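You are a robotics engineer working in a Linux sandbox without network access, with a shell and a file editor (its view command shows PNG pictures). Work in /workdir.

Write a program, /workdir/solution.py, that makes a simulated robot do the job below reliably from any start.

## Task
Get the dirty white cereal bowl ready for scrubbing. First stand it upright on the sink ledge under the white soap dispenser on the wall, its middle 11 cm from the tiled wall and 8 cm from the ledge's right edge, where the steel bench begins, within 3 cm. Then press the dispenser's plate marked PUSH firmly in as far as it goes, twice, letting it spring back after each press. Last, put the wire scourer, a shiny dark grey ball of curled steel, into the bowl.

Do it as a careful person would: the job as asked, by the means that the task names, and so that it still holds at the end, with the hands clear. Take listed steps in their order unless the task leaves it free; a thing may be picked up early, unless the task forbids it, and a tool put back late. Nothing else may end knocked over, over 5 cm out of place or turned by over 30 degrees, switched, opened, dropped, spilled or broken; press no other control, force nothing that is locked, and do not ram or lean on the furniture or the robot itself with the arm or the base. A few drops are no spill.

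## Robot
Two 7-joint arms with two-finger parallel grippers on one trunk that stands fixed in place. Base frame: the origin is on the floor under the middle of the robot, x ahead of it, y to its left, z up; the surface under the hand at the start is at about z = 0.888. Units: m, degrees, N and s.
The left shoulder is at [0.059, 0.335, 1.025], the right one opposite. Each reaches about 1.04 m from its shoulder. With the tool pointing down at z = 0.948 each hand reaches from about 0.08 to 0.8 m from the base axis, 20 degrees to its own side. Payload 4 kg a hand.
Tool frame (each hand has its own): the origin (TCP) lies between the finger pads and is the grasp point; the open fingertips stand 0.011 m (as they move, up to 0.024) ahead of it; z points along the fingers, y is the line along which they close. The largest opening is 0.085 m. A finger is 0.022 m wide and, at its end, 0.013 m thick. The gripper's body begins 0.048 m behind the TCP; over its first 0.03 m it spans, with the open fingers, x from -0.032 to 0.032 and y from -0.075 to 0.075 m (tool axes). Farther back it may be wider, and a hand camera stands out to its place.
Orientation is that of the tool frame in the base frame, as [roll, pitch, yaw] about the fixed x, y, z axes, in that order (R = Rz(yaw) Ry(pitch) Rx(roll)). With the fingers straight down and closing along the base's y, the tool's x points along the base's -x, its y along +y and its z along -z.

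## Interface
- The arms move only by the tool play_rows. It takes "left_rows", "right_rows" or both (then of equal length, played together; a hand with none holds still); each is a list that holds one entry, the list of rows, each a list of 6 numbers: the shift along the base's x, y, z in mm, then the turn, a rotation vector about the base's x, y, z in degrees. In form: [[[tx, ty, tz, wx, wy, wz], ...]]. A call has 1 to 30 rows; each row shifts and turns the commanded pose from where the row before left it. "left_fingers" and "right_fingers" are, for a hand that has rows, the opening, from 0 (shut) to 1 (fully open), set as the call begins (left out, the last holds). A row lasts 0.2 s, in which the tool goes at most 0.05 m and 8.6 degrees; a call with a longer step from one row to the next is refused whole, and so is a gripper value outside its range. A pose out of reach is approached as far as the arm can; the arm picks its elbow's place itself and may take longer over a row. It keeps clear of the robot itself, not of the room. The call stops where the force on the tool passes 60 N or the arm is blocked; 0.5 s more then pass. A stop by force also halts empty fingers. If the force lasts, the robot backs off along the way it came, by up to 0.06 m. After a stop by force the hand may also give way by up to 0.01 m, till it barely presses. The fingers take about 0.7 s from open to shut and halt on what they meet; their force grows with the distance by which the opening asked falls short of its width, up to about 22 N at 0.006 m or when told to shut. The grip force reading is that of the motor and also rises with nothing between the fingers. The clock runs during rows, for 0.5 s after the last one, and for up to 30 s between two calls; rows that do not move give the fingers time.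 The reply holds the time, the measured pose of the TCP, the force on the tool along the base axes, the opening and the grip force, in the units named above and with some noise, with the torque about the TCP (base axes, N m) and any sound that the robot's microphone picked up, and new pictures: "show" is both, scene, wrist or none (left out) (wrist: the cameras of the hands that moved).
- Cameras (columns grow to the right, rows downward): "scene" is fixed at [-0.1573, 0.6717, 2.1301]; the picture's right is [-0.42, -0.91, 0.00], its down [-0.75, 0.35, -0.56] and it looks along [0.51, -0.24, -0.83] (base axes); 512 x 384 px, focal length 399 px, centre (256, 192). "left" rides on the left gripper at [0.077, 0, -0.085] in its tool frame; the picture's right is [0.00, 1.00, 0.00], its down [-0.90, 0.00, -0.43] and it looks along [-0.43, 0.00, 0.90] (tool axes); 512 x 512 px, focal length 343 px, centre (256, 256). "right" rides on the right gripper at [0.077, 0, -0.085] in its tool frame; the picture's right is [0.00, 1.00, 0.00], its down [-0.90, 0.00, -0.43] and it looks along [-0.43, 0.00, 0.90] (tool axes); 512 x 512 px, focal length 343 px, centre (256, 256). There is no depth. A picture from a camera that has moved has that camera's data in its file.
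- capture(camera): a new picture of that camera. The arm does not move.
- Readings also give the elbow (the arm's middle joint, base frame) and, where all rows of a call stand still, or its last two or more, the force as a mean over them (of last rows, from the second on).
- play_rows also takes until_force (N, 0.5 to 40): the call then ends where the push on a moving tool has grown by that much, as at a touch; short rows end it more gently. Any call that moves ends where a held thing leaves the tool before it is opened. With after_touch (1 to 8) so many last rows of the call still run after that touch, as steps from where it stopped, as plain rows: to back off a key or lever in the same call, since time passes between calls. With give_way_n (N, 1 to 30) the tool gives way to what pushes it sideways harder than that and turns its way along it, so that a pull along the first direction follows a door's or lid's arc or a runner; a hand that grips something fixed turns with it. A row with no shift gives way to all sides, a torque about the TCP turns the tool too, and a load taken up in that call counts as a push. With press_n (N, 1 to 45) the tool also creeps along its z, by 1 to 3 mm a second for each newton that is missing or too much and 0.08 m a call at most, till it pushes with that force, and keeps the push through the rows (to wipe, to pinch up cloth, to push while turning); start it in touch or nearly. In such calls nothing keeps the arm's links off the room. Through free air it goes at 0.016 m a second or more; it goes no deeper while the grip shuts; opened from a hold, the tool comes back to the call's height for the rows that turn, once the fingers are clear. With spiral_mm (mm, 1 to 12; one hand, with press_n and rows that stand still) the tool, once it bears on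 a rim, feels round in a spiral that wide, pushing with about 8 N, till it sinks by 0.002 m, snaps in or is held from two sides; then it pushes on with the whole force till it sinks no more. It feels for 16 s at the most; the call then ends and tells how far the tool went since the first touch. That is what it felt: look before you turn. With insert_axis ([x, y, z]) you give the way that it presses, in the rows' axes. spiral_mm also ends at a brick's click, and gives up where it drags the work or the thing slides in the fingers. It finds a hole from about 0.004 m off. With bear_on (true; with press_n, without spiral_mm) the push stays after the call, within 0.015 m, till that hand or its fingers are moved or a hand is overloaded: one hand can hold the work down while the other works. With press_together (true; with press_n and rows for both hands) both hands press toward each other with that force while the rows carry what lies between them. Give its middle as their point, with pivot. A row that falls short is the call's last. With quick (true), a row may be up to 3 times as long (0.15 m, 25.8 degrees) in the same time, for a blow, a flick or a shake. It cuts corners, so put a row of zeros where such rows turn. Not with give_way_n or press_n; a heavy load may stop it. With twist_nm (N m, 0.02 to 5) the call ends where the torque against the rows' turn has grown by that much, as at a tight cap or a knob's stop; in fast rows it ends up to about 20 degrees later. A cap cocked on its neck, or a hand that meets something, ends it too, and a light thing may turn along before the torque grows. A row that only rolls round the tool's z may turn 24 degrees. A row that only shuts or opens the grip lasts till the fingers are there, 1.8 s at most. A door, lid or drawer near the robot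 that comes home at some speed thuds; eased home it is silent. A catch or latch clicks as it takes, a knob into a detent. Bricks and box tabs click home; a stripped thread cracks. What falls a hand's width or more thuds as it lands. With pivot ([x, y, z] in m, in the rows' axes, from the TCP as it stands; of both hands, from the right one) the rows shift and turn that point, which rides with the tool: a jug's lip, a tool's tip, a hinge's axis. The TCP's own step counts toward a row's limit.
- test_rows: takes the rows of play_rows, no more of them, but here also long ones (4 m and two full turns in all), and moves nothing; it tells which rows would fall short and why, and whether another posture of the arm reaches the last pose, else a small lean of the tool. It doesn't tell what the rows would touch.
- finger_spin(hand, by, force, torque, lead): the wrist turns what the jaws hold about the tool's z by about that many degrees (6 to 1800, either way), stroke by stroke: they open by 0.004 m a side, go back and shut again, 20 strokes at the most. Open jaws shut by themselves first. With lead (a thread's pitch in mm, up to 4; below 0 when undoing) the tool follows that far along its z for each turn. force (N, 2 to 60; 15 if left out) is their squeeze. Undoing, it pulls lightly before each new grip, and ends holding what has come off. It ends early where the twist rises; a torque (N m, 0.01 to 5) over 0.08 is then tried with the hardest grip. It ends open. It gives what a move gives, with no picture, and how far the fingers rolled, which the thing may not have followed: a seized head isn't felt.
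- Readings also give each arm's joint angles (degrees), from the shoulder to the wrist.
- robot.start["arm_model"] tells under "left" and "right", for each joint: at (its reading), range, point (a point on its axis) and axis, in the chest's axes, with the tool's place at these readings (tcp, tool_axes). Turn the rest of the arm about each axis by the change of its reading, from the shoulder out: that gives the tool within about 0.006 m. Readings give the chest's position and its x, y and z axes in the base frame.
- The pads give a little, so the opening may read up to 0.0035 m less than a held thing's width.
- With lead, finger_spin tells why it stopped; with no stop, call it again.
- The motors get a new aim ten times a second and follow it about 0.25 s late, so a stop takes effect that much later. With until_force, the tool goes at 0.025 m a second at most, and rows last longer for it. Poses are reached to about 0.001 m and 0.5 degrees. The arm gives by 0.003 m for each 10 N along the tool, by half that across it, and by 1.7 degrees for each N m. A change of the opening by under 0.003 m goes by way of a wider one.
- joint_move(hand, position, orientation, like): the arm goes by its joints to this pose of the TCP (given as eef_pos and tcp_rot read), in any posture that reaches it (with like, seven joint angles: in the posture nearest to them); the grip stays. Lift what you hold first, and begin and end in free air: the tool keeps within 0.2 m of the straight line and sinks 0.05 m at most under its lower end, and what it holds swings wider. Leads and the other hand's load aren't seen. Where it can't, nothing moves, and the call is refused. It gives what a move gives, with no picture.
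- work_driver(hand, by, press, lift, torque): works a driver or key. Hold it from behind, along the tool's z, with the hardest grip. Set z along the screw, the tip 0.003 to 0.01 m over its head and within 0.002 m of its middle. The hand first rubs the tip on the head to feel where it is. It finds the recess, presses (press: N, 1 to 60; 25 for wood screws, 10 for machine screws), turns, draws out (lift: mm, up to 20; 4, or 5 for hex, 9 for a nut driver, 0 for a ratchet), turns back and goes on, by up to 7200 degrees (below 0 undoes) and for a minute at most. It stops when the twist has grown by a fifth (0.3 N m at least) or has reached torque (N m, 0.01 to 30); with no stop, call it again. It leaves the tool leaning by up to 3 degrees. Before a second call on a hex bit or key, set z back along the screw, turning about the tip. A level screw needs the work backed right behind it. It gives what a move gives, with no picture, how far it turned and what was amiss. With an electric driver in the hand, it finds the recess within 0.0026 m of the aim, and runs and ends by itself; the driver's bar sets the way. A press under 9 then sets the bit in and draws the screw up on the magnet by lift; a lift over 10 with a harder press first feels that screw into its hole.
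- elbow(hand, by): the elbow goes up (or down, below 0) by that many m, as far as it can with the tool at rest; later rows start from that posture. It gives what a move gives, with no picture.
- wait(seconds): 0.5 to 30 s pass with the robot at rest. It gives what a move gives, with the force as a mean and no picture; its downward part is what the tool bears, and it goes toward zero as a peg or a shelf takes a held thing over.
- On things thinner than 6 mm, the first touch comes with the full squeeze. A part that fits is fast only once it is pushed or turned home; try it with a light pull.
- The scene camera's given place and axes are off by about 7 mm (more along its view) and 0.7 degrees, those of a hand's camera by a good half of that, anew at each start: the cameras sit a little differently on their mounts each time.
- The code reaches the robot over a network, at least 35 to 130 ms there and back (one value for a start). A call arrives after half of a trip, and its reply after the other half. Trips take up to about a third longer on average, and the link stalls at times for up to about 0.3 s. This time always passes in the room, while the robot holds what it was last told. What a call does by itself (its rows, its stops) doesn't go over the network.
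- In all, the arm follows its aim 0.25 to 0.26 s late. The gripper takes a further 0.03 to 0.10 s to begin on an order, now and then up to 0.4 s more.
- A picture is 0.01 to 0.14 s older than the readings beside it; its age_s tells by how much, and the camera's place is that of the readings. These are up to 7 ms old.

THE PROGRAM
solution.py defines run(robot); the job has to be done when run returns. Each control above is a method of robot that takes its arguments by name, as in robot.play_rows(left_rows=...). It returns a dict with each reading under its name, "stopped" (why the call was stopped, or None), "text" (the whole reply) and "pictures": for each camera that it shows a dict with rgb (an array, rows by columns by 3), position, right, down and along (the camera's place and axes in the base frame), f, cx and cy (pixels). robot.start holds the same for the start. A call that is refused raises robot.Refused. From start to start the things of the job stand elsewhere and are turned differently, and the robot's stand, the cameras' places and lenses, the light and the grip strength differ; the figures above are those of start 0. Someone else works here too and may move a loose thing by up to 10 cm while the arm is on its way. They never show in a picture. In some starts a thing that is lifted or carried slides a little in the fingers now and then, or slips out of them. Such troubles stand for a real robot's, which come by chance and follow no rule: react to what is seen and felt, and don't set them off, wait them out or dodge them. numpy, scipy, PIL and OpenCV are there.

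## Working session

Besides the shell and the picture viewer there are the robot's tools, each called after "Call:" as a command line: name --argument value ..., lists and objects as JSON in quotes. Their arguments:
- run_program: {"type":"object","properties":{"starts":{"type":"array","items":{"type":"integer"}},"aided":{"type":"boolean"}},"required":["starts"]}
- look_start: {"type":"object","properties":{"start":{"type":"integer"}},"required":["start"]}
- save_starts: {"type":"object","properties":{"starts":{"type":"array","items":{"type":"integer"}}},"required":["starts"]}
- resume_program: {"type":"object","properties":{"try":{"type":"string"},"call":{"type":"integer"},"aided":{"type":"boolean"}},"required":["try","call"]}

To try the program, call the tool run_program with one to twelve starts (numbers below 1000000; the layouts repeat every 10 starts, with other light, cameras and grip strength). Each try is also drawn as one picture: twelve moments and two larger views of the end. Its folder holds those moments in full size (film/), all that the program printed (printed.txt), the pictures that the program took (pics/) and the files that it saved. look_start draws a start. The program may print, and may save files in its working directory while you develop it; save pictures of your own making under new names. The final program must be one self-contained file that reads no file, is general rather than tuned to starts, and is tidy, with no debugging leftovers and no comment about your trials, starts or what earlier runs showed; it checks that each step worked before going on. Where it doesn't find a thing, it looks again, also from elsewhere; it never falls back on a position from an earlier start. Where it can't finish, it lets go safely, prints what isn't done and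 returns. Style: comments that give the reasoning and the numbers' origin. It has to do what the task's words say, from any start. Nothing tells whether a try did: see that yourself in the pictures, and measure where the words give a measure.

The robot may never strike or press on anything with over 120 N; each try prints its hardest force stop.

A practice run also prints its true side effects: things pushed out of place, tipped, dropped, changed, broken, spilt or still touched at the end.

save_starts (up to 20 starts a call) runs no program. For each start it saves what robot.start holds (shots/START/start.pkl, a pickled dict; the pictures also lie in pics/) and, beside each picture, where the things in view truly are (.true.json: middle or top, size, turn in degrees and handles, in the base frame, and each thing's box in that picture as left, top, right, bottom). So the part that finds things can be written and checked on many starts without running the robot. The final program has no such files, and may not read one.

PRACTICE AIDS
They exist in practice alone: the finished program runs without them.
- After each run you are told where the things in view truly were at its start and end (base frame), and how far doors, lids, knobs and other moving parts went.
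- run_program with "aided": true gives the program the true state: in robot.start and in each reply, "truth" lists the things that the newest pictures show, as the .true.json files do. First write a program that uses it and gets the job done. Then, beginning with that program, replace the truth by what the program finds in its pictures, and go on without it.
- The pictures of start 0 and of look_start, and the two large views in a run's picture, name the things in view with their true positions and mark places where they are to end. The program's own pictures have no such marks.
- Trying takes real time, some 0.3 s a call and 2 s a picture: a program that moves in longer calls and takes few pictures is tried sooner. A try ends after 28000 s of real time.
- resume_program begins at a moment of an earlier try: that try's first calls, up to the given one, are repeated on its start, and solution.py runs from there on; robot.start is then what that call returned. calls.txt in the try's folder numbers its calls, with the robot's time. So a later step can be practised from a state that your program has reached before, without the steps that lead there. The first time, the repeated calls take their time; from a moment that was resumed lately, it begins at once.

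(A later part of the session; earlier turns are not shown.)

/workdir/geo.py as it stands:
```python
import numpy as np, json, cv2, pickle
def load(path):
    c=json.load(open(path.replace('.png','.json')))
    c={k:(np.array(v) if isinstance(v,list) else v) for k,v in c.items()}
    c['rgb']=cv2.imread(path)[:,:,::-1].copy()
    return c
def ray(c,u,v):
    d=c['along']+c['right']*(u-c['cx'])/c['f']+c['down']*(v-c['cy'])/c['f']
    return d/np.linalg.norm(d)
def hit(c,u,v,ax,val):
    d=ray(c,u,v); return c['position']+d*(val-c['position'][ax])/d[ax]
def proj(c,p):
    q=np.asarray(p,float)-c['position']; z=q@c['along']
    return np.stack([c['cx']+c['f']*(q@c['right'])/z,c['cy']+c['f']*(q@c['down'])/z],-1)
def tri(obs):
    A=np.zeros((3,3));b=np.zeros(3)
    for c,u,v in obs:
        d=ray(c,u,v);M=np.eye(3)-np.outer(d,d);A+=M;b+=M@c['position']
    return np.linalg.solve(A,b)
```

View /workdir/tmp/m.png

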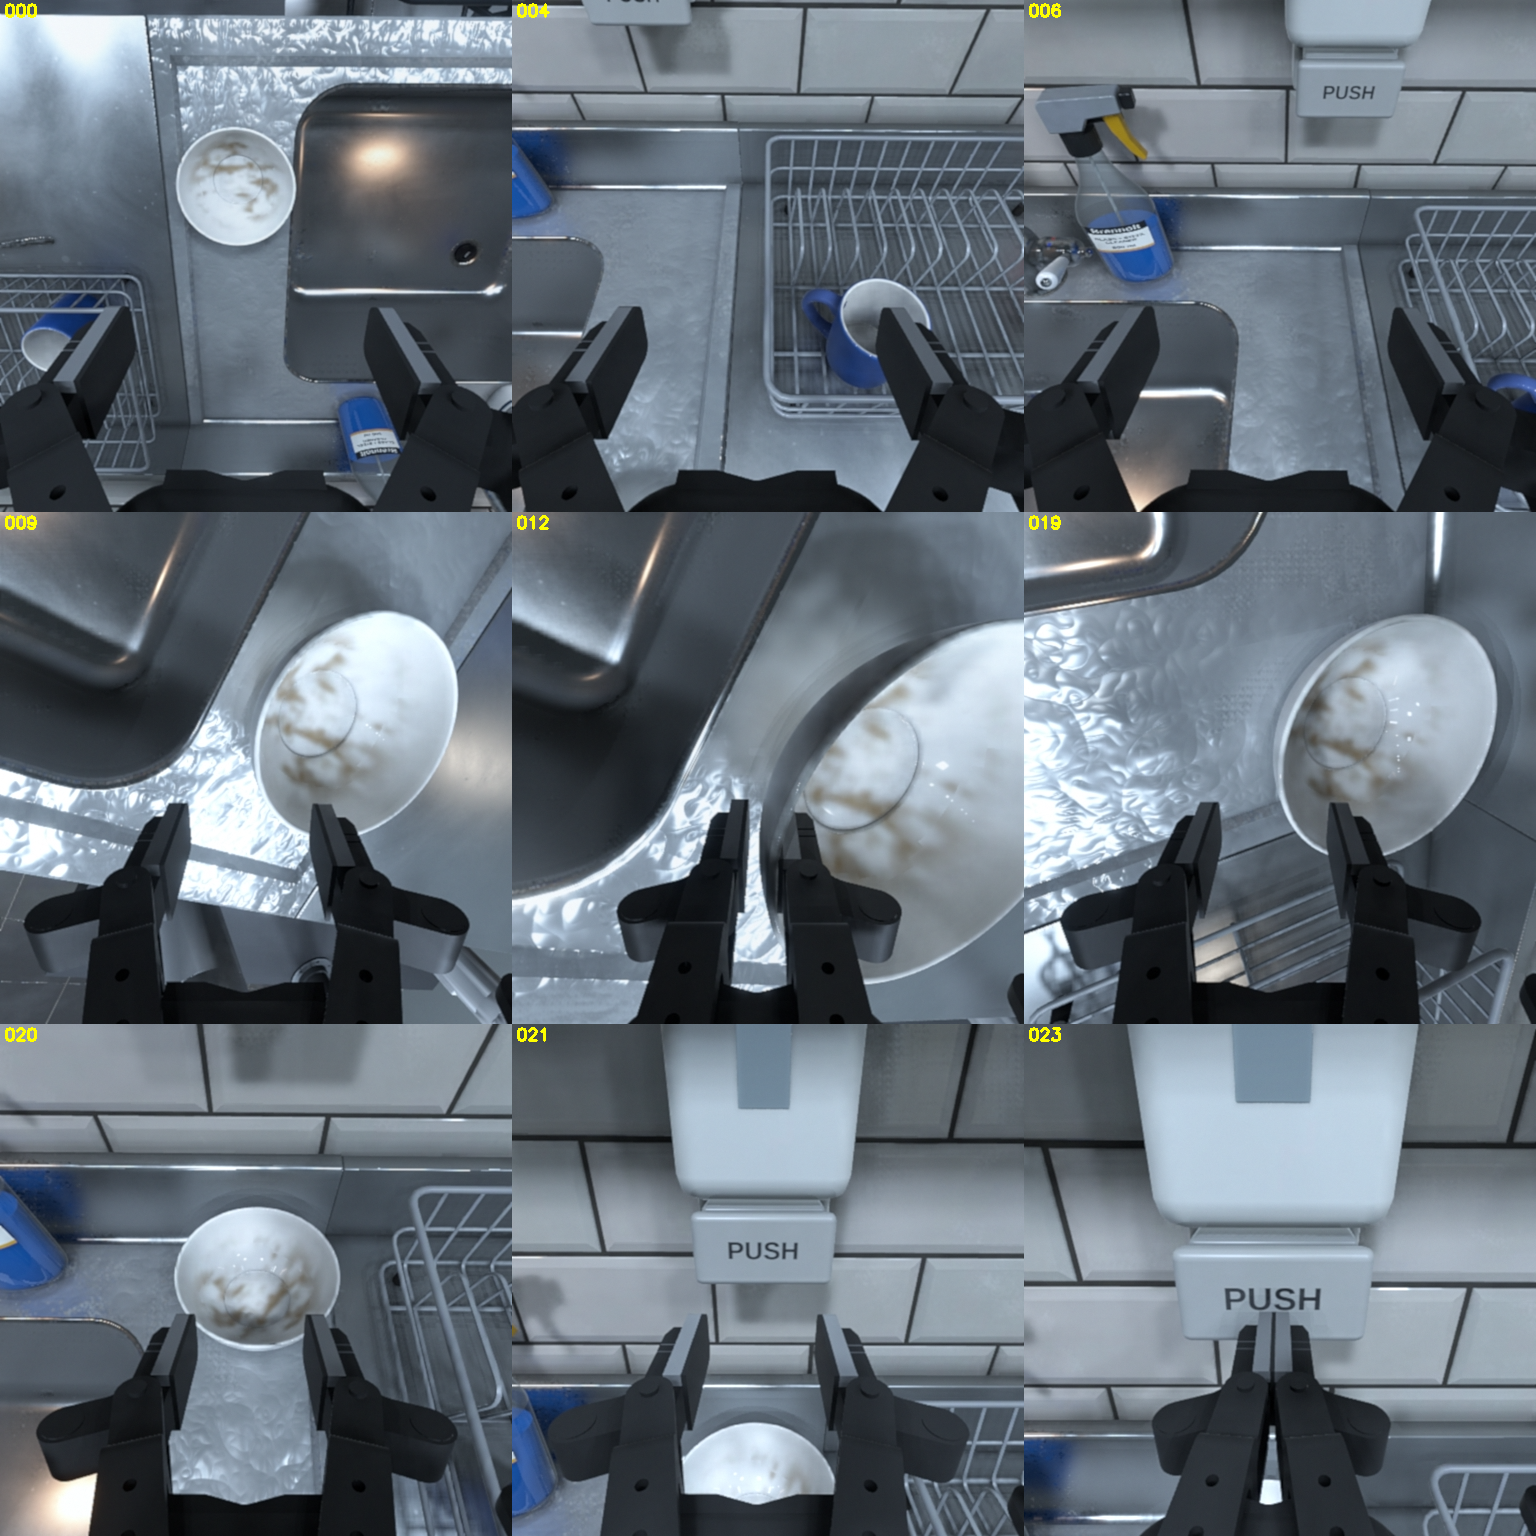

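```bash
cd /workdir && python3 -c "
import json,pickle,numpy as np
for s in range(20):
    T={}
    for c in ('scene','left','right'):
        for t in json.load(open(f'shots/{s}/pics/000_{c}.true.json'))['things']: T.setdefault(t['name'],t)
    st=pickle.load(open(f'shots/{s}/start.pkl','rb'))
    g=lambda n,k:T.get(n,{}).get(k)
    print(s,'bowl',g('cereal bowl','centre'),g('cereal bowl','tilt'),'pad',g('dish soap dispenser push pad','handles'),'sc',g('wire scourer','centre'),'ledge',g('sink ledge','top'),'L',np.round(st['left_eef_pos'],2),st['left_joint angles'][6], 'R',np.round(st['right_eef_pos'],2))
print(st.keys()); print(st['text'][:1500])
"
```

```text
0 bowl [0.38, 0.395, 0.914] 0 pad [[0.796, 0.36, 1.17]] sc [0.77, 1.032, 0.905] ledge [0.54, 0.395, 0.88] L [0.35 0.42 1.28] -162.6 R [ 0.37 -0.34  1.13]
1 bowl [0.348, 0.353, 0.914] 0 pad [[0.796, 0.31, 1.17]] sc [0.77, 0.982, 0.905] ledge [0.54, 0.345, 0.88] L [0.33 0.43 1.28] -158.1 R [ 0.37 -0.34  1.13]
2 bowl [0.355, 0.273, 0.914] 0 pad [[0.846, 0.26, 1.17]] sc [0.82, 0.932, 0.905] ledge [0.59, 0.295, 0.88] L [0.28 0.25 1.28] 160.6 R [ 0.37 -0.34  1.13]
3 bowl [0.356, 0.345, 0.914] 0 pad [[0.796, 0.31, 1.17]] sc [0.77, 0.982, 0.905] ledge [0.54, 0.345, 0.88] L [0.35 0.42 1.28] -162.8 R [ 0.37 -0.34  1.13]
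4 bowl [0.371, 0.345, 0.914] 0 pad [[0.796, 0.31, 1.17]] sc [0.77, 0.982, 0.905] ledge [0.54, 0.345, 0.88] L [0.36 0.41 1.28] -159.7 R [ 0.37 -0.34  1.13]
5 bowl [0.4, 0.345, 0.914] 0 pad [[0.846, 0.31, 1.17]] sc [0.82, 0.982, 0.905] ledge [0.59, 0.345, 0.88] L [0.37 0.4  1.28] -164.0 R [ 0.37 -0.34  1.13]
6 bowl [0.437, 0.345, 0.914] 0 pad [[0.796, 0.31, 1.17]] sc [0.77, 0.982, 0.905] ledge None L [0.33 0.43 1.28] -158.6 R [ 0.37 -0.34  1.13]
7 bowl [0.545, 0.345, 0.914] 0 pad [[0.796, 0.31, 1.17]] sc [0.77, 0.982, 0.905] ledge [0.54, 0.345, 0.88] L [0.35 0.41 1.28] -163.7 R [ 0.37 -0.34  1.13]
8 bowl [0.718, 0.325, 0.914] 0 pad [[0.796, 0.31, 1.17]] sc [0.77, 0.982, 0.905] ledge [0.54, 0.345, 0.88] L [0.28 0.26 1.28] 161.1 R [ 0.37 -0.34  1.13]
9 bowl [0.619, 0.345, 0.914] 0 pad [[0.796, 0.31, 1.17]] sc [0.77, 0.982, 0.905] ledge [0.54, 0.345, 0.88] L [0.34 0.42 1.28] -160.2 R [ 0.37 -0.34  1.13]
10 bowl [0.38, 0.395, 0.914] 0 pad [[0.796, 0.36, 1.17]] sc [0.77, 1.032, 0.905] ledge [0.54, 0.395, 0.88] L [0.35 0.41 1.28] -158.8 R [ 0.37 -0.34  1.13]
11 bowl [0.348, 0.353, 0.914] 0 pad [[0.796, 0.31, 1.17]] sc [0.77, 0.982, 0.905] ledge [0.54, 0.345, 0.88] L [0.32 0.33 1.28] 174.0 R [ 0.37 -0.34  1.13]
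12 bowl [0.355, 0.273, 0.914] 0 pad [[0.846, 0.26, 1.17]] sc [0.82, 0.932, 0.905] ledge [0.59, 0.295, 0.88] L [0.29 0.25 1.28] 157.9 R [ 0.37 -0.34  1.13]
13 bowl [0.356, 0.345, 0.914] 0 pad [[0.796, 0.31, 1.17]] sc [0.77, 0.982, 0.905] ledge [0.54, 0.345, 0.88] L [0.28 0.36 1.28] -172.1 R [ 0.37 -0.34  1.13]
14 bowl [0.371, 0.345, 0.914] 0 pad [[0.796, 0.31, 1.17]] sc [0.77, 0.982, 0.905] ledge [0.54, 0.345, 0.88] L [0.35 0.42 1.28] -160.9 R [ 0.37 -0.34  1.13]
15 bowl [0.4, 0.345, 0.914] 0 pad [[0.846, 0.31, 1.17]] sc [0.82, 0.982, 0.905] ledge [0.59, 0.345, 0.88] L [0.32 0.33 1.28] 174.8 R [ 0.37 -0.34  1.13]
16 bowl [0.437, 0.345, 0.914] 0 pad [[0.796, 0.31, 1.17]] sc [0.77, 0.982, 0.905] ledge None L [0.33 0.32 1.28] 173.4 R [ 0.37 -0.34  1.13]
17 bowl [0.545, 0.345, 0.914] 0 pad [[0.796, 0.31, 1.17]] sc [0.77, 0.982, 0.905] ledge [0.54, 0.345, 0.88] L [0.33 0.32 1.28] 172.3 R [ 0.37 -0.34  1.13]
18 bowl [0.718, 0.325, 0.914] 0 pad [[0.796, 0.31, 1.17]] sc [0.77, 0.982, 0.905] ledge [0.54, 0.345, 0.88] L [0.28 0.25 1.28] 159.9 R [ 0.37 -0.34  1.13]
19 bowl [0.619, 0.345, 0.914] 0 pad [[0.796, 0.31, 1.17]] sc [0.77, 0.982, 0.905] ledge [0.54, 0.345, 0.88] L [0.33 0.32 1.28] 174.6 R [ 0.37 -0.34  1.13]
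dict_keys(['stopped', 'text', 'time_s', 'left_eef_pos', 'left_tcp_rot', 'left_wrist_force', 'left_wrist_torque', 'left_opening', 'left_grip_force', 'left_joint angles', 'left_elbow', 'right_eef_pos', 'right_tcp_rot', 'right_wrist_force', 'right_wrist_torque', 'right_opening', 'right_grip_force', 'right_joint angles', 'right_elbow', 'chest position', 'chest axes', 'pictures', 'arm_model'])
time_s: 0.0
left_eef_pos: [0.3257, 0.3248, 1.2802]
left_tcp_rot: [-180.0, 0.0, 180.0]
left_wrist_force: [0.0, 0.2, -0.1]
left_wrist_torque: [-0.01, -0.02, 0.03]
left_opening: 0.0853
left_grip_force: 0.2
left_joint angles: [52.9, -4.6, 45.9, 65.8, 3.7, 117.4, 174.6]
left_elbow: [0.0474, 0.3564, 1.4431]
right_eef_pos: [0.3735, -0.3351, 1.1292]
right_tcp_rot: [180.0, 0.0, 180.0]
right_wrist_force: [0.3, 0.5, -0.6]
right_wrist_torque: [-0.02, 0.03, -0.02]
right_opening: 0.0855
right_grip_force: 0.1
right_joint angles: [-70.3, 25.2, -101.7, 89.8, 24.8, 95.1, 149.8]
right_elbow: [0.1059, -0.4974, 1.4082]
chest position: [0.0002, -0.0001, 1.0248]
chest axes: [[1.0, 0.0, 0.0], [0.0, 1.0, 0.0], [0.0, 0.0, 1.0]]
```

```bash
cd /workdir && python3 - <<'E'
import cv2,glob,numpy as np
ims=[]
f=sorted(glob.glob('runs/004_start0/pics/*left.png'))
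ims+=[cv2.imread(x) for x in f[13:16]]
for r in ['009_start10','009_start2','009_start5']:
    f=sorted(glob.glob(f'runs/{r}/pics/*left.png')); ims.append(cv2.imread(f[1]))
cv2.imwrite('tmp/m.png',np.vstack([np.hstack(ims[:3]),np.hstack(ims[3:6])]))
E
```

```text
(no output)
```

View /workdir/tmp/m.png

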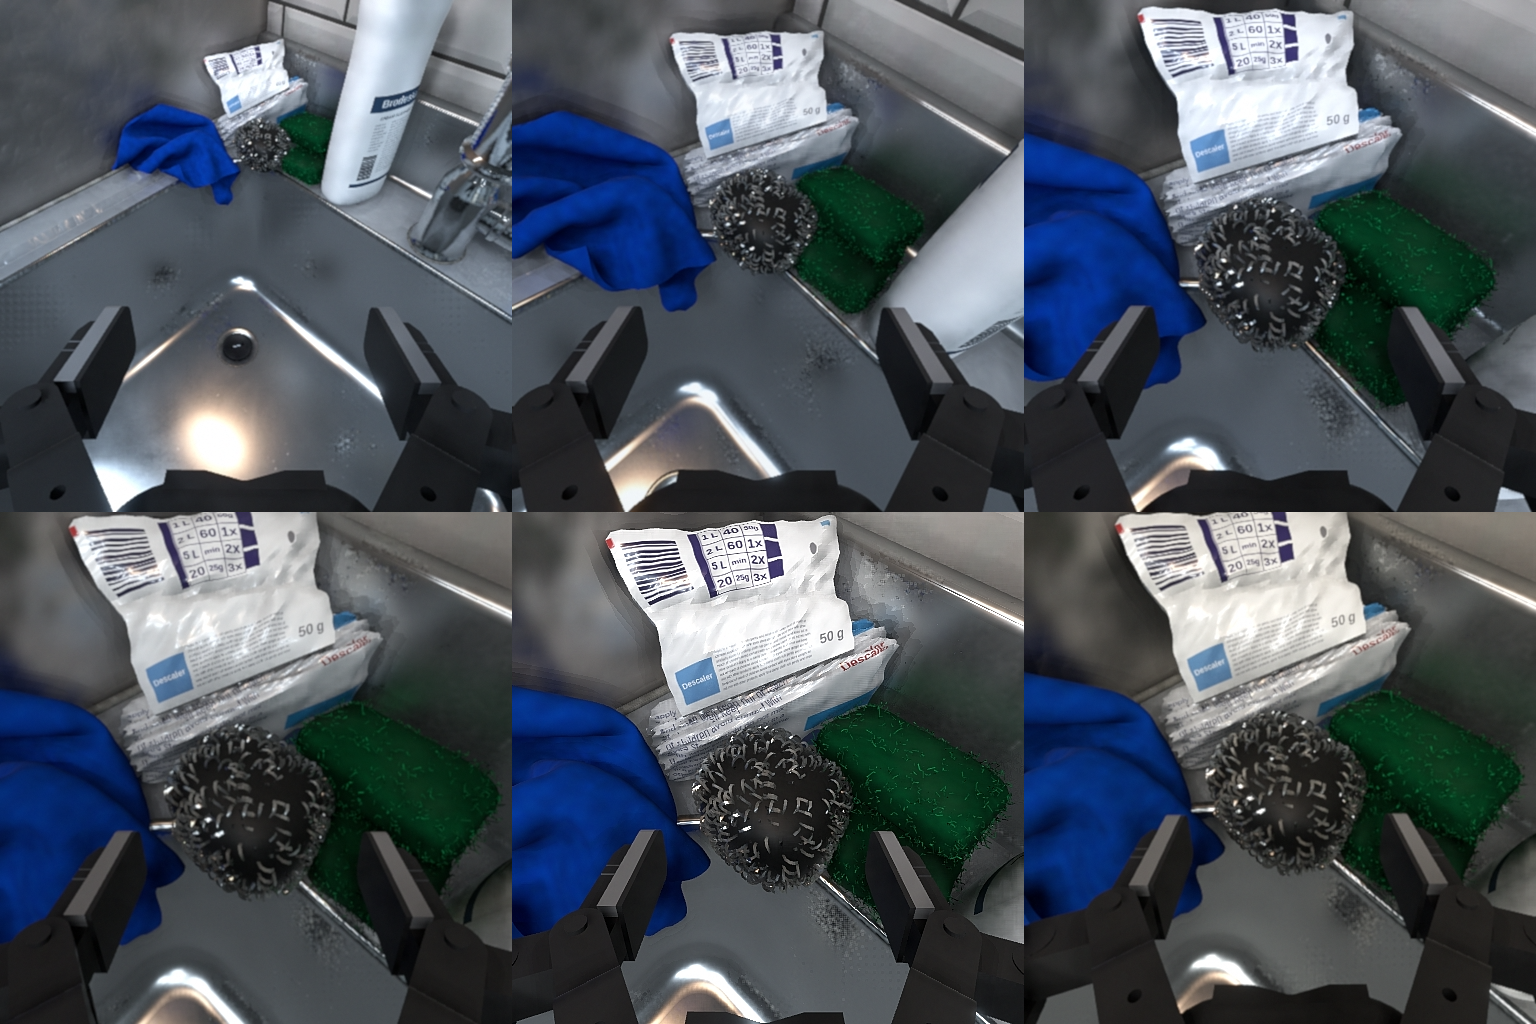

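```bash
cd /workdir && python3 - <<'E'
import cv2,glob,numpy as np,pickle
from scipy.spatial.transform import Rotation as Rot
from geo import *
ims=[]
for s in range(0,12):
    st=pickle.load(open(f'shots/{s}/start.pkl','rb')); c=st['pictures']['left']
    c={k:np.array(v) for k,v in c.items()}
    R=Rot.from_euler('xyz',st['left_tcp_rot'],degrees=True); p=np.array(st['left_eef_pos'])
    print(s,c['f'],c['cx'],c['cy'],R.inv().apply(c['position']-p).round(4),R.inv().apply(c['along']).round(4),st['left_opening'])
    im=np.clip((c['rgb'][:,:,::-1]/255.)**.6*255,0,255).astype(np.uint8)
    im=cv2.resize(im,None,fx=2,fy=2,interpolation=cv2.INTER_CUBIC)
    for sg in(-1,1):
        P=np.array([[.011,sg*.0425,-.0265],[.011,sg*.0425,.011],[-.011,sg*.0425,.011],[-.011,sg*.0425,-.0265]])
        uv=proj(c,p+R.apply(P))*2
        cv2.polylines(im,[uv.round().astype(np.int32)],True,(0,255,0),1)
    ims.append(np.hstack([im[560:960,60:320],im[560:960,704:964]]))
cv2.imwrite('tmp/m.png',np.vstack([np.hstack(ims[i:i+3]) for i in range(0,9,3)]))
E
```

```text
0 342.6 256.0 256.0 [ 0.078  -0.0007 -0.0845] [-4.310e-01  2.000e-04  9.024e-01] 0.0851
1 342.6 256.0 256.0 [ 0.0768  0.0012 -0.0847] [-4.300e-01 -4.000e-04  9.029e-01] 0.0849
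2 342.6 256.0 256.0 [ 0.078  -0.     -0.0849] [-0.4282  0.0017  0.9037] 0.0853
3 342.6 256.0 256.0 [ 0.0756  0.0007 -0.0845] [-4.310e-01 -5.000e-04  9.024e-01] 0.0853
4 342.6 256.0 256.0 [ 0.0775  0.0016 -0.0847] [-0.4298  0.0013  0.903 ] 0.0853
5 342.6 256.0 256.0 [ 0.0761 -0.0009 -0.0845] [-0.4321  0.0014  0.9019] 0.0854
6 342.6 256.0 256.0 [ 0.0769 -0.0015 -0.0845] [-0.4308  0.      0.9024] 0.0852
7 342.6 256.0 256.0 [ 0.0781  0.0006 -0.0846] [-4.293e-01  2.000e-04  9.032e-01] 0.0853
8 342.6 256.0 256.0 [ 0.0758 -0.0013 -0.0849] [-4.305e-01  5.000e-04  9.027e-01] 0.0851
9 342.6 256.0 256.0 [ 0.0759 -0.001  -0.0846] [-4.305e-01  1.000e-04  9.026e-01] 0.0852
10 342.6 256.0 256.0 [ 0.0782 -0.001  -0.0846] [-4.297e-01 -4.000e-04  9.031e-01] 0.0851
11 342.6 256.0 256.0 [ 0.078   0.     -0.0845] [-0.4301 -0.002   0.9027] 0.0856
```

View /workdir/tmp/m.png

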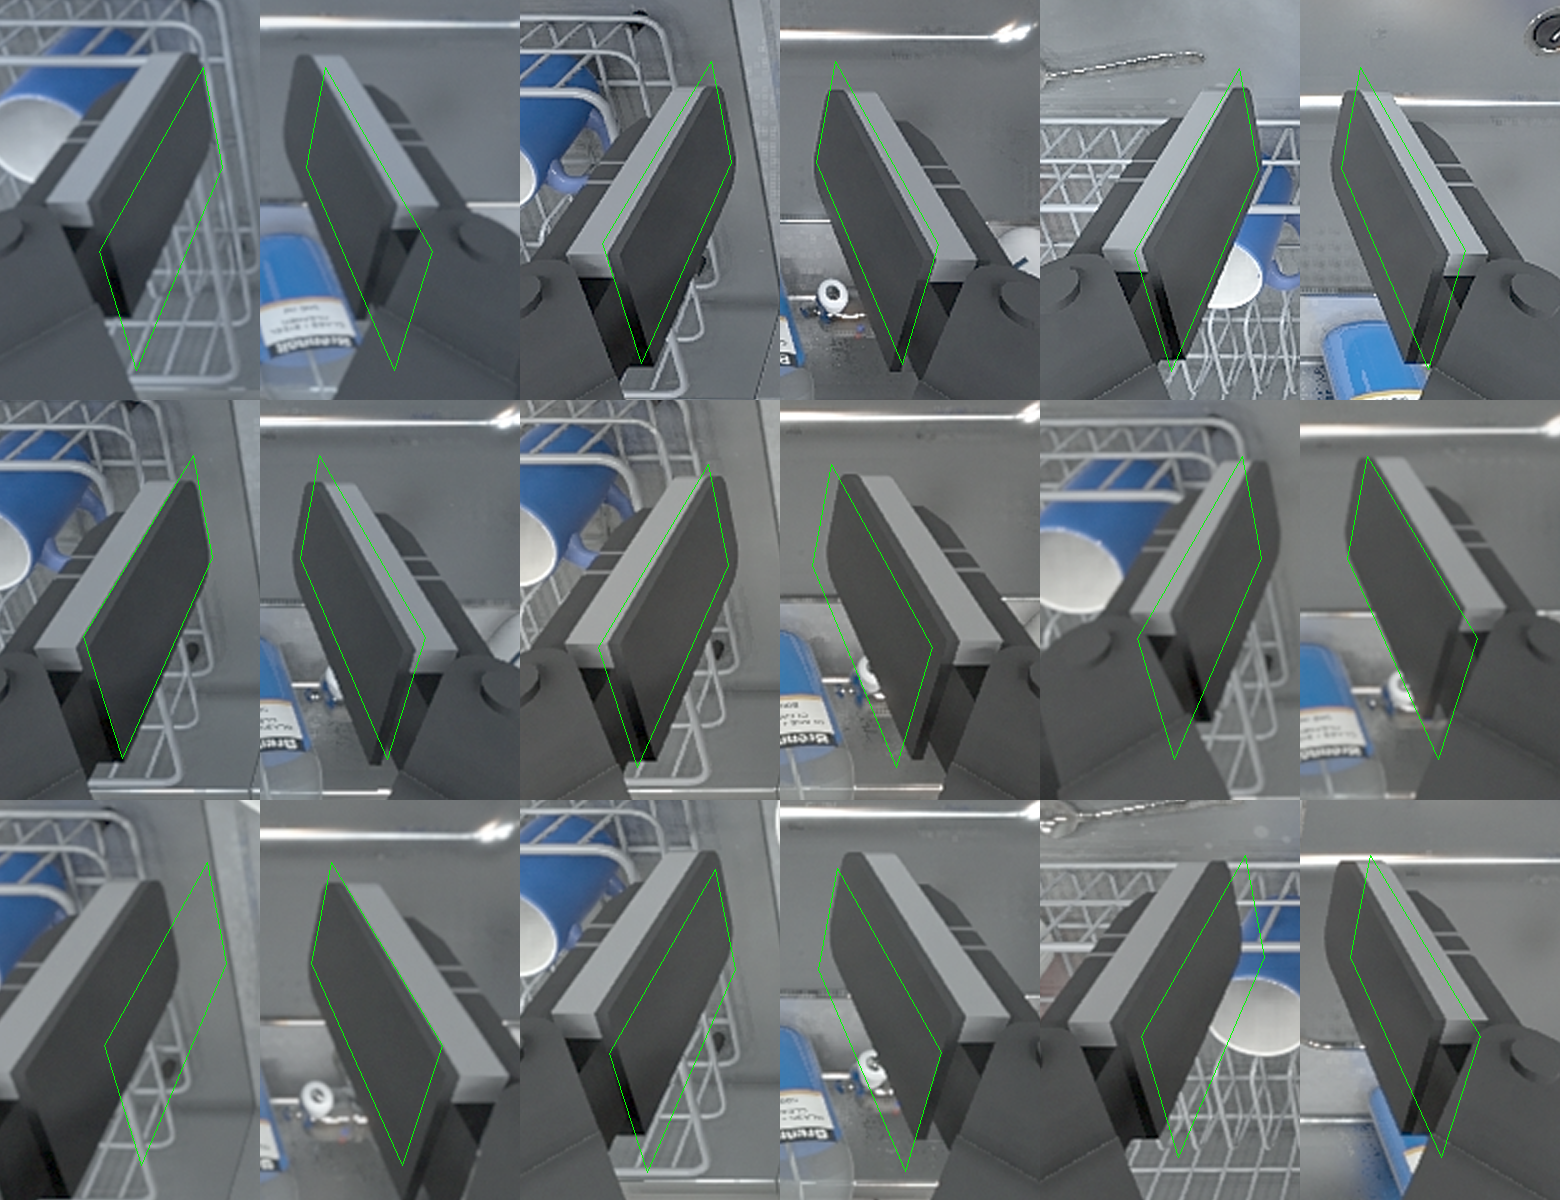

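```bash
cd /workdir && mkdir -p src && cat > src/eyes.py <<'E'
import cv2
import numpy as np
from scipy.ndimage import map_coordinates
from scipy.optimize import minimize
from scipy.spatial.transform import Rotation

UP = np.array([0.0, 0.0, 1.0])
BENCH_Z = 0.888
LEDGE_Z = 0.880
BOWL_RADIUS = 0.075
BOWL_HEIGHT = 0.068


def level(angle):
    a = np.radians(angle)
    return np.array([np.cos(a), np.sin(a), 0.0])


def blur(image, sigma):
    return cv2.GaussianBlur(image, (0, 0), sigma)


def sample(image, pixels):
    return map_coordinates(image, [pixels[..., 1], pixels[..., 0]], order=1, mode="nearest")


class View:
    def __init__(self, picture, tcp, turn, opening):
        self.rgb = np.asarray(picture["rgb"], np.float32)
        self.grey = self.rgb.mean(axis=2)
        self.log = np.log(self.grey + 10)
        self.eye = np.array(picture["position"], float)
        self.axes = np.array([picture[k] for k in ("right", "down", "along")], float)
        self.focal = picture["f"]
        self.centre = np.array([picture["cx"], picture["cy"]]) - 0.5
        self.tcp, self.turn, self.opening = tcp, turn, opening

    def project(self, points):
        q = (points - self.eye) @ self.axes.T
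        return self.centre + self.focal * q[..., :2] / np.maximum(q[..., 2:], 1e-3)

    def ray(self, pixel):
        d = np.append((pixel - self.centre) / self.focal, 1.0) @ self.axes
        return d / np.linalg.norm(d)

    def flatten(self, image, points, outside=0):
        pixels = self.project(points).astype(np.float32)
        return cv2.remap(image, pixels, None, cv2.INTER_LINEAR, borderValue=outside)


def camera_shift(views):
    view = views[0]
    image = blur(np.mean([v.log for v in views], axis=0), 1.0)
    t = np.linspace(0.1, 0.9, 15)[:, None]
    edges, normals = [], []
    for side in (-1, 1):
        y = view.opening / 2
        corners = np.array([[0.011, y + 0.002, -0.0265], [0.011, y + 0.002, 0.011],
                            [0.011, y, 0.011], [-0.011, y, 0.011], [-0.011, y, -0.0265]])
        corners = view.tcp + view.turn.apply(corners * [1, side, 1])
        for a, b in (corners[0:2], corners[2:4], corners[3:5]):
            du, dv = view.project(b) - view.project(a)
            edges.append(a + t * (b - a))
            normals.append(side * np.array([-dv, du]) / np.hypot(du, dv))
    edges, normals = np.array(edges), 1.5 * np.array(normals)[:, None]

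    def contrast(shifts):
        pixels = view.project(edges - view.turn.apply(shifts)[..., None, None, :])
        step = sample(image, pixels + normals) - sample(image, pixels - normals)
        return np.clip(step, -0.4, 0.4).mean(axis=(-1, -2))

    span = np.arange(-0.014, 0.0141, 0.001)
    grid = np.stack(np.meshgrid(span, span, span), -1).reshape(-1, 3)
    best = grid[np.argmax(contrast(grid))]
    fit = minimize(lambda s: -contrast(s), best, method="Nelder-Mead",
                   options=dict(initial_simplex=best + np.vstack([np.zeros(3), 0.0005 * np.eye(3)]), xatol=5e-5))
    return fit.x, -fit.fun
E
cat > tl.py <<'E'
import pickle,json,glob,os,sys,cv2,numpy as np
from scipy.spatial.transform import Rotation as Rot
sys.path.insert(0,'/workdir/src')
np.set_printoptions(precision=4,suppress=True,linewidth=170)
def startview(E,s):
    st=pickle.load(open(f'/workdir/shots/{s}/start.pkl','rb'))
    return E.View(st['pictures']['left'],np.array(st['left_eef_pos']),Rot.from_euler('xyz',st['left_tcp_rot'],degrees=True),st['left_opening'])
def truth(s):
    T={}
    for c in ('scene','left','right'):
        for t in json.load(open(f'/workdir/shots/{s}/pics/000_{c}.true.json'))['things']: T.setdefault(t['name'],t)
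    return T
E
python3 - <<'E'
from tl import *
import eyes as E,time
S=[];ims=[]
for s in range(20):
    v=startview(E,s); t=time.time(); sh,q=E.camera_shift([v]); S.append(sh); print(s,(sh*1000).round(1),round(q,3),round(time.time()-t,2))
    v.eye+=v.turn.apply(sh)
    im=np.clip((v.rgb[:,:,::-1]/255.)**.6*255,0,255).astype(np.uint8)
    im=cv2.resize(im,None,fx=2,fy=2,interpolation=cv2.INTER_CUBIC)
    for sg in(-1,1):
        P=np.array([[.011,sg*.0445,-.0265],[.011,sg*.0445,.011],[.011,sg*.0425,.011],[-.011,sg*.0425,.011],[-.011,sg*.0425,-.0265]])
        uv=(v.project(v.tcp+v.turn.apply(P))+.5)*2-.5
        cv2.polylines(im,[uv.round().astype(np.int32)],True,(0,255,0),1)
    ims.append(np.hstack([im[560:960,60:320],im[560:960,704:964]]))
cv2.imwrite('tmp/m.png',np.vstack([np.hstack(ims[i:i+3]) for i in range(0,9,3)]))
print(np.mean(S,0)*1000,np.std(S,0)*1000)
E
```

```text
0 [-0.5  3.1 -5.5] 0.398 1.69
1 [ 4.8 -0.2 -0.9] 0.39 0.56
2 [ 5.3  0.6 -4.1] 0.387 0.54
3 [ 4.2  1.  -0.8] 0.4 0.64
4 [ 0.5 -2.2 -0.1] 0.398 0.85
5 [ 4.  -1.7 -7.2] 0.398 0.52
6 [-3.8  4.2  8.3] 0.396 0.59
7 [-4.8 -0.6 -0.4] 0.398 0.87
8 [ 1.2  4.1 -2.8] 0.393 0.55
9 [-0.9  3.5  1.5] 0.399 0.58
10 [0.8 2.8 3.4] 0.4 0.97
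11 [ 2.6 -2.6  2.9] 0.396 0.61
12 [ 3.3  1.6 -3.3] 0.393 0.68
13 [  7.8  -5.  -10.3] 0.397 0.56
14 [9.5 1.2 2.1] 0.398 0.51
15 [ 1.4 -4.9 -1.7] 0.395 0.52
16 [ 1.4  2.4 -0.9] 0.389 0.9
17 [-7.4  1.9 -2.7] 0.38 0.54
18 [ 1.4 -0.5 -1.7] 0.397 0.53
19 [-6.8 -0.5 10.1] 0.382 0.53
[ 1.2114  0.404  -0.7044] [4.3193 2.6525 4.633 ]
```

View /workdir/tmp/m.png

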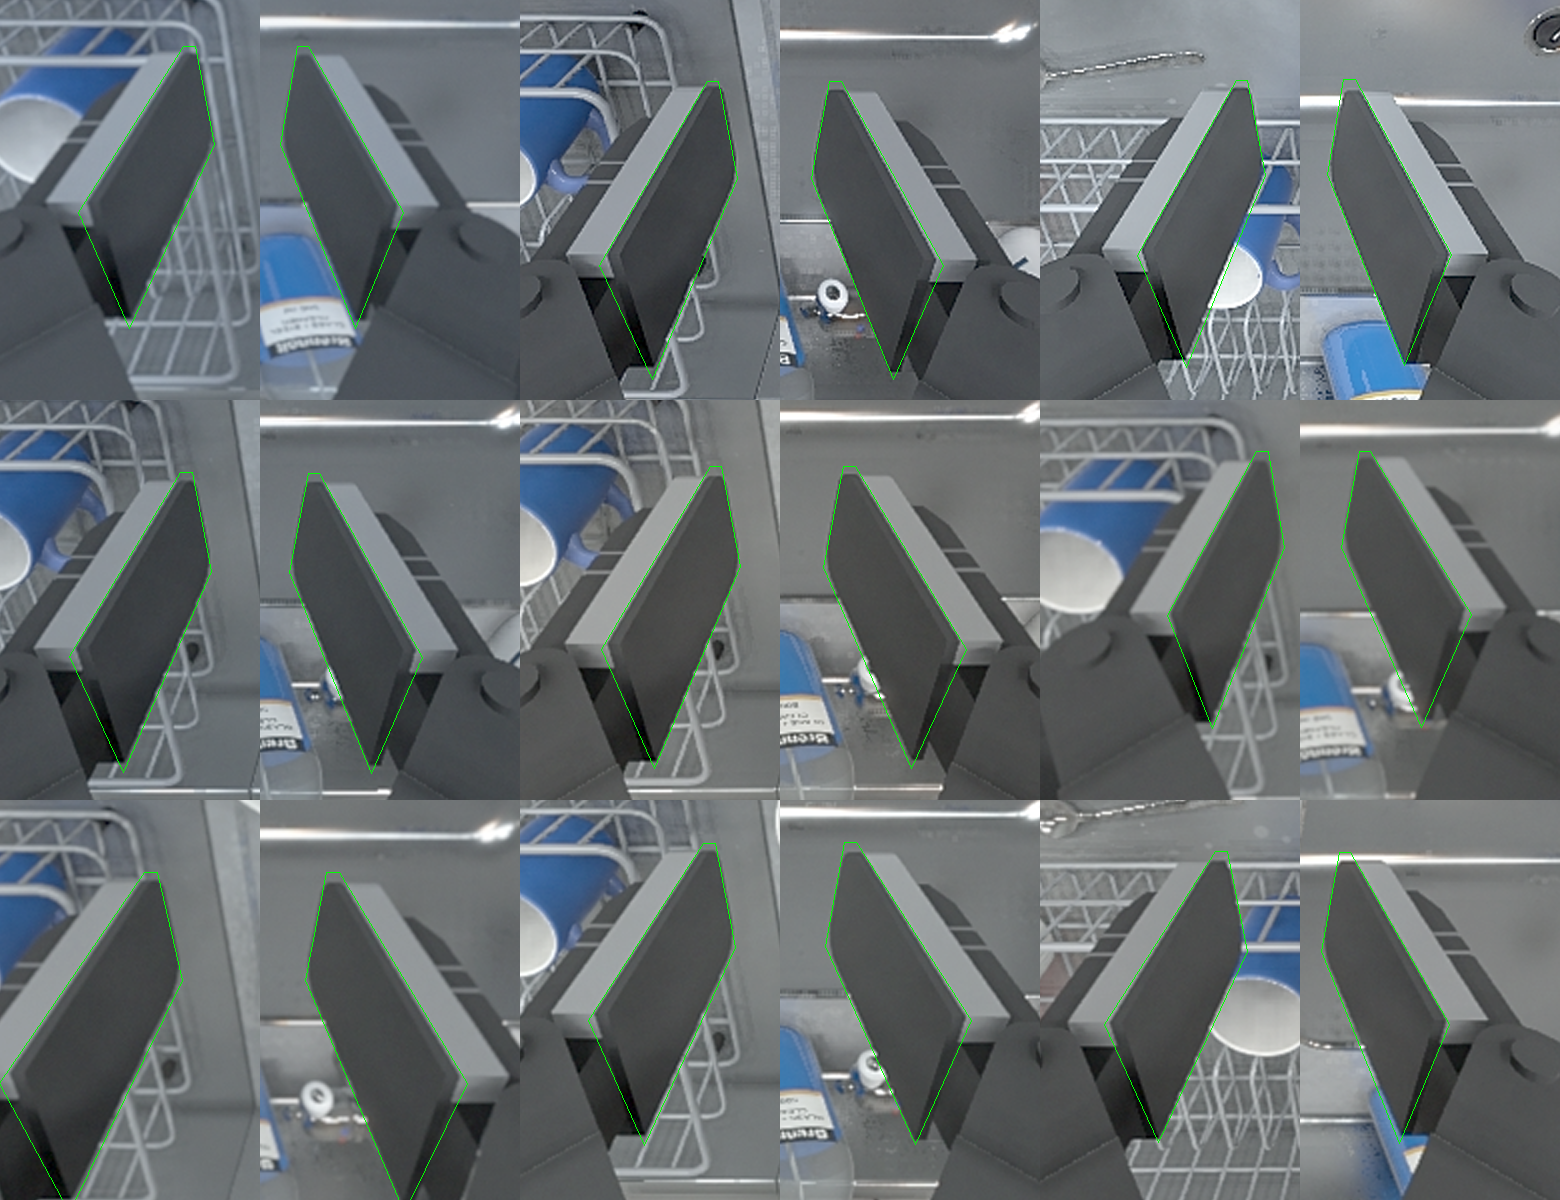

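```bash
cd /workdir && python3 - <<'E'
s=open('src/eyes.py').read()
i=s.index('    def contrast(shifts):')
s=s[:i]+'''    def contrast(shifts):
        pixels = view.project(edges - view.turn.apply(shifts)[..., None, None, :])
        step = sample(image, pixels + normals) - sample(image, pixels - normals)
        return np.tanh(step / 0.6).mean(axis=(-1, -2))

    span = np.linspace(-0.018, 0.018, 31)
    grid = np.stack(np.meshgrid(span, span, span), -1).reshape(-1, 3)
    return climb(contrast, grid[np.argmax(contrast(grid))], 0.0005)


def climb(score, guess, step):
    simplex = guess + np.vstack([np.zeros(len(guess)), np.eye(len(guess)) * step])
    fit = minimize(lambda x: -score(x), guess, method="Nelder-Mead",
                   options=dict(initial_simplex=simplex, xatol=np.min(step) / 10, fatol=1.0))
    return fit.x, -fit.fun


def plane(origin, first, firsts, second, seconds):
    return origin + firsts[:, None, None] * first + seconds[None, :, None] * second


def dark_lines(image, size):
    return cv2.morphologyEx(image, cv2.MORPH_BLACKHAT, np.ones(size, np.uint8))


def find_bowl(view):
    cell = 0.002
    image = blur(view.log, 1.0)
    spokes = np.array([level(a) for a in range(0, 360, 6)])
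    points = plane(UP * (LEDGE_Z + BOWL_HEIGHT), level(0), np.arange(0.1, 1.1, cell),
                   level(90), np.arange(-0.3, 1.0, cell))
    flat = view.flatten(image, points, outside=np.nan)
    votes = np.zeros_like(flat)
    for spoke in spokes[:, :2]:
        inner, outer = (np.roll(flat, -np.round(spoke * (BOWL_RADIUS + d) / cell).astype(int), (0, 1))
                        for d in (-0.003, 0.003))
        votes += np.nan_to_num(np.tanh((inner - outer) / 0.2))
    guess = points[np.unravel_index(np.argmax(votes), votes.shape)]

    def contrast(centre):
        rim = view.project(centre + BOWL_RADIUS * spokes)
        along = np.roll(rim, 1, 0) - np.roll(rim, -1, 0)
        normal = 2 * along[:, ::-1] * [-1, 1] / np.linalg.norm(along, axis=1, keepdims=True)
        return np.tanh((sample(image, rim - normal) - sample(image, rim + normal)) / 0.3).mean()

    centre, score = climb(contrast, guess, 0.002)
    return centre, score, votes.max() / len(spokes), guess
'''
open('src/eyes.py','w').write(s)
E
python3 - <<'E'
from tl import *
import eyes as E,time
R=[]
for s in range(20):
    v=startview(E,s); T=truth(s); b=np.array(T['cereal bowl']['centre'])+[0,0,.034]
    c0,q0,_,_=E.find_bowl(v)
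    sh,q=E.camera_shift([v]); v.eye+=v.turn.apply(sh); t=time.time()
    c,sc,vo,g=E.find_bowl(v)
    print(s,(sh*1000).round(1),round(q,2),'raw',((c0-b)*1000).round(1),'cal',((c-b)*1000).round(1),round(sc,2),round(vo,2),((g-b)*1000).round(1),round(time.time()-t,2))
E
```

```text
0 [-0.3  3.  -5.9] 0.71 raw [-88.5  62.7 -21.2] cal [ 4.7 -3.2 19.5] 0.1 0.94 [ 0. -1. -0.] 0.19
1 [ 4.8 -0.1 -1.5] 0.76 raw [ 5.9  4.  24. ] cal [-14.4  14.4 -17.4] 0.01 0.96 [-4.  3. -0.] 0.19
2 [ 5.4  0.7 -4.1] 0.76 raw [-39.   23.3   5.7] cal [  2.4  46.4 -17.7] 0.07 0.96 [-1.  1. -0.] 0.18
3 [ 4.5  1.  -1.5] 0.77 raw [-7.4  5.   1. ] cal [-15.9  24.6   2.4] 0.1 0.94 [-2.  1. -0.] 0.19
4 [ 0.7 -2.3 -0.8] 0.77 raw [ 4.6 23.6 -4.4] cal [-30.1  22.  -12.4] 0.14 0.93 [-1. -1. -0.] 0.19
5 [ 4.1 -1.7 -7.3] 0.7 raw [6.2 2.3 8.4] cal [-16.5  16.7 -16.1] 0.03 0.96 [-4.  1. -0.] 0.18
6 [-3.5  4.3  7.9] 0.72 raw [  8.2 -12.1 -24.4] cal [ -2.4   8.6 -41.6] -0.02 0.98 [-3. -1. -0.] 0.18
7 [-4.7 -0.6 -0.7] 0.73 raw [-9.1  8.  17.7] cal [-41.5  37.8 -19.1] 0.04 0.98 [-5.  3. -0.] 0.18
8 [ 1.2  4.1 -2.7] 0.74 raw [28.4 -3.  31.9] cal [ 28.2  45.8 111.2] 0.12 0.88 [-8. -5. -0.] 0.2
9 [-0.8  3.6  1.3] 0.81 raw [ 12.6 -16.9  32.6] cal [ 23.  -13.6  21.4] -0.02 0.94 [-1. -3. -0.] 0.19
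10 [0.9 2.8 3.1] 0.72 raw [-27.8   2.   -6.7] cal [-55.3  71.2 -39.7] 0.18 0.93 [-2.  3. -0.] 0.19
11 [ 2.7 -2.6  2.7] 0.68 raw [-28.3  15.1   6.9] cal [-0.  20.6 -2.1] 0.03 0.96 [-2. -1. -0.] 0.18
12 [ 3.5  1.6 -3.5] 0.73 raw [ 8.3 -3.4  7.5] cal [-11.8   7.  -22.3] 0.03 0.93 [-1. -1. -0.] 0.2
13 [  7.9  -5.1 -10.6] 0.74 raw [ 6.8 -0.6  6.3] cal [ 7.6 10.5 11.7] -0.02 0.97 [-2.  1. -0.] 0.2
14 [9.6 1.3 1.5] 0.8 raw [0.8 7.3 1.3] cal [-15.5   7.5   2.8] -0.07 0.95 [-3.  1. -0.] 0.18
15 [ 1.6 -4.9 -1.6] 0.73 raw [-3.2 -4.  11.4] cal [-39.4  32.3 -11.1] 0.08 0.98 [-4.  1. -0.] 0.18
16 [ 1.5  2.5 -0.7] 0.72 raw [  0.6  77.6 -37.4] cal [29.2 21.3  4. ] -0.03 0.98 [-1.  1. -0.] 0.19
17 [-7.3  1.9 -2.6] 0.67 raw [-10.3  -4.1  13.1] cal [20.9 16.3 -5. ] -0.07 0.95 [-3.  1. -0.] 0.18
18 [ 1.4 -0.6 -1.9] 0.77 raw [114.   42.4  18.4] cal [21.2  6.8 71.5] 0.13 0.87 [-4. -1. -0.] 0.21
19 [-6.8 -0.5 10.3] 0.7 raw [ 22.5 -11.6 -21.1] cal [ 2.5 23.8  0.2] -0.08 0.96 [-7.  3. -0.] 0.18
```

```bash
cd /workdir && sed -i 's/along\[:, ::-1\] \* \[-1, 1\]/along[:, ::-1] * [1, -1]/' src/eyes.py && python3 - <<'E'
from tl import *
import eyes as E,time
R=[]
for s in range(20):
    v=startview(E,s); T=truth(s); b=np.array(T['cereal bowl']['centre'])+[0,0,.034]
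    c0,q0,_,_=E.find_bowl(v)
    sh,q=E.camera_shift([v]); v.eye+=v.turn.apply(sh); t=time.time()
    c,sc,vo,g=E.find_bowl(v); R.append(np.r_[c0-b,c-b]*1000)
    print(s,'raw',((c0-b)*1000).round(1),'cal',((c-b)*1000).round(1),round(sc,2),round(vo,2))
print(np.mean(R,0),np.std(R,0))
E
```

```text
0 raw [ 0.2 -2.9 -4.2] cal [0.6 0.1 1.5] 0.89 0.94
1 raw [ 2.   2.  -1.8] cal [-2.9  2.1  0.5] 0.93 0.96
2 raw [ 4.8 -0.1 -3.9] cal [-0.7  0.5  0.3] 0.89 0.96
3 raw [ 3.7 -0.1 -0.3] cal [-0.8  0.9  1.3] 0.88 0.94
4 raw [1.3 2.4 1.8] cal [ 0.6 -0.1  1.9] 0.91 0.93
5 raw [ 1.2  2.6 -5.5] cal [-2.9  0.8  1.1] 0.91 0.96
6 raw [-6.5 -3.8 11.5] cal [-2.9  0.4  3.5] 0.94 0.98
7 raw [-9.7  3.5  1.3] cal [-5.1  3.   2.1] 0.93 0.98
8 raw [-12.5 -10.7   1.5] cal [-13.6  -6.6   4.1] 0.83 0.88
9 raw [-7.  -4.1  8.3] cal [-6.3 -0.5  7.2] 0.89 0.94
10 raw [0.6 0.1 4.4] cal [-0.4  2.9  1.4] 0.89 0.93
11 raw [1.  0.4 5.6] cal [-1.6 -2.2  2.9] 0.92 0.96
12 raw [ 3.5 -2.9 -1.8] cal [-0.  -1.4  1.7] 0.87 0.93
13 raw [ 4.8  5.6 -7.8] cal [-3.   0.5  2.2] 0.93 0.97
14 raw [8.  0.6 1.1] cal [-1.6  2.  -0.3] 0.91 0.95
15 raw [-1.5  5.7 -0.5] cal [-2.9  0.9  0.4] 0.94 0.98
16 raw [-0.5 -1.7  1.4] cal [-2.1  0.8  2.3] 0.94 0.98
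17 raw [-12.9  -0.9   2.6] cal [-5.5  1.1  5.2] 0.91 0.95
18 raw [-12.5  -1.8   6.7] cal [-13.8  -2.4   8.5] 0.82 0.87
19 raw [-15.7   2.6  13.2] cal [-8.9  2.2  2.9] 0.9 0.96
[-2.3746 -0.1698  1.69   -3.6971  0.2409  2.5353] [6.8618 3.6739 5.3015 4.0802 2.1124 2.2109]
```

```bash
cd /workdir && cat >> src/eyes.py <<'E'


def find_wall(views):
    lines = [blur(dark_lines(v.log, (11, 11)), 2.0) for v in views]
    middle = np.mean([v.eye[1] for v in views])
    across, heights = np.arange(-0.3, 0.3, 0.002), np.arange(1.0, 1.14, 0.002)

    def agreement(wall):
        points = plane(np.array([wall[0], middle, 0]), level(wall[1] + 90), across, UP, heights)
        a, b = (v.flatten(image, points, outside=np.nan) for v, image in zip(views, lines))
        both = np.isfinite(a + b)
        return np.corrcoef(a[both], b[both])[0, 1] if both.mean() > 0.25 else 0.0

    guess = max(([x, yaw] for x in np.arange(0.75, 1.1, 0.005) for yaw in range(-12, 13, 4)), key=agreement)
    (x, yaw), score = climb(agreement, np.array(guess), np.array([0.003, 1.0]))
    return np.array([x, middle, 0]), yaw, score


def lettering():
    canvas = np.zeros((200, 500), np.uint8)
    cv2.putText(canvas, "PUSH", (40, 150), cv2.FONT_HERSHEY_SIMPLEX, 4, 255, 16)
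    x, y, w, h = cv2.boundingRect(canvas)
    word = cv2.resize(canvas[y:y + h, x:x + w], (43, 12), interpolation=cv2.INTER_AREA)
    return -blur(np.pad(word, 10).astype(np.float32), 1.0)


def find_plate(views, wall, yaw):
    word = lettering()
    heights, rights = np.arange(1.35, 1.0, -0.001), np.arange(-0.3, 0.3, 0.001)
    best, place = 0.0, None
    for out in np.arange(0.05, 0.16, 0.002):
        points = plane(wall - out * level(yaw), UP, heights, level(yaw - 90), rights)
        match = np.min([cv2.matchTemplate(blur(v.flatten(v.log, points), 1.0), word, cv2.TM_CCOEFF_NORMED)
                        for v in views], axis=0)
        row, column = np.unravel_index(np.argmax(match), match.shape)
        if match[row, column] > best:
            best, place = match[row, column], points[row + word.shape[0] // 2, column + word.shape[1] // 2]
    return place, best


def find_seam(views, wall, yaw, lefts):
    points = plane(wall + UP * BENCH_Z, -level(yaw), np.arange(0.05, 0.35, 0.002), level(yaw + 90), lefts)
    profiles = []
    for view in views:
        flat = blur(view.flatten(view.log, points), 1.0)
        profiles.append(np.median(dark_lines(flat, (1, 7)), axis=0))
    return np.array(profiles)
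E
python3 - <<'E'
from tl import *
import eyes as E,time,geo
def V(p):
    c=geo.load(p); return E.View(c,None,None,None)
vs=[V(f'runs/004_start0/pics/{k}_left.png') for k in('000','004','006')]
sh=np.array([-.3,3,-5.9])/1000
for v in vs:
    r,d,a=v.axes; z=-.431*d+.9024*a; x=-.9024*d-.431*a; v.eye+=sh@np.array([x,r,z])
t=time.time(); w,yaw,q=E.find_wall(vs[1:]); print(w,yaw,q,time.time()-t)
t=time.time(); print(E.find_plate(vs[2:],w,yaw),time.time()-t)
v21=V('runs/004_start0/pics/021_left.png');r,d,a=v21.axes; z=-.431*d+.9024*a; x=-.9024*d-.431*a; v21.eye+=sh@np.array([x,r,z])
print(E.find_plate([vs[2],v21],w,yaw))
L=np.arange(-.12,.04,.001)
P=E.find_seam(vs,w,yaw,L)
for p in P:
    i=[i for i in range(1,len(p)-1) if p[i]>=p[i-1] and p[i]>p[i+1] and p[i]>.015]; print([(round(w[1]+L[k],3),round(float(p[k]),3)) for k in i])
E
```

```text
[0.8955 0.3311 0.    ] 0.03238179860636592 0.8775685498721737 2.106935977935791
(array([0.8396, 0.1121, 1.136 ]), np.float32(1.0)) 1.532351016998291
(array([0.7894, 0.3591, 1.173 ]), np.float32(0.93924385))
[(np.float64(0.218), 0.02), (np.float64(0.236), 0.089), (np.float64(0.247), 0.028), (np.float64(0.287), 0.14), (np.float64(0.316), 0.057)]
[(np.float64(0.218), 0.103), (np.float64(0.227), 0.052), (np.float64(0.235), 0.08), (np.float64(0.254), 0.045), (np.float64(0.288), 0.182), (np.float64(0.316), 0.051)]
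[(np.float64(0.29), 0.266), (np.float64(0.319), 0.071)]
```

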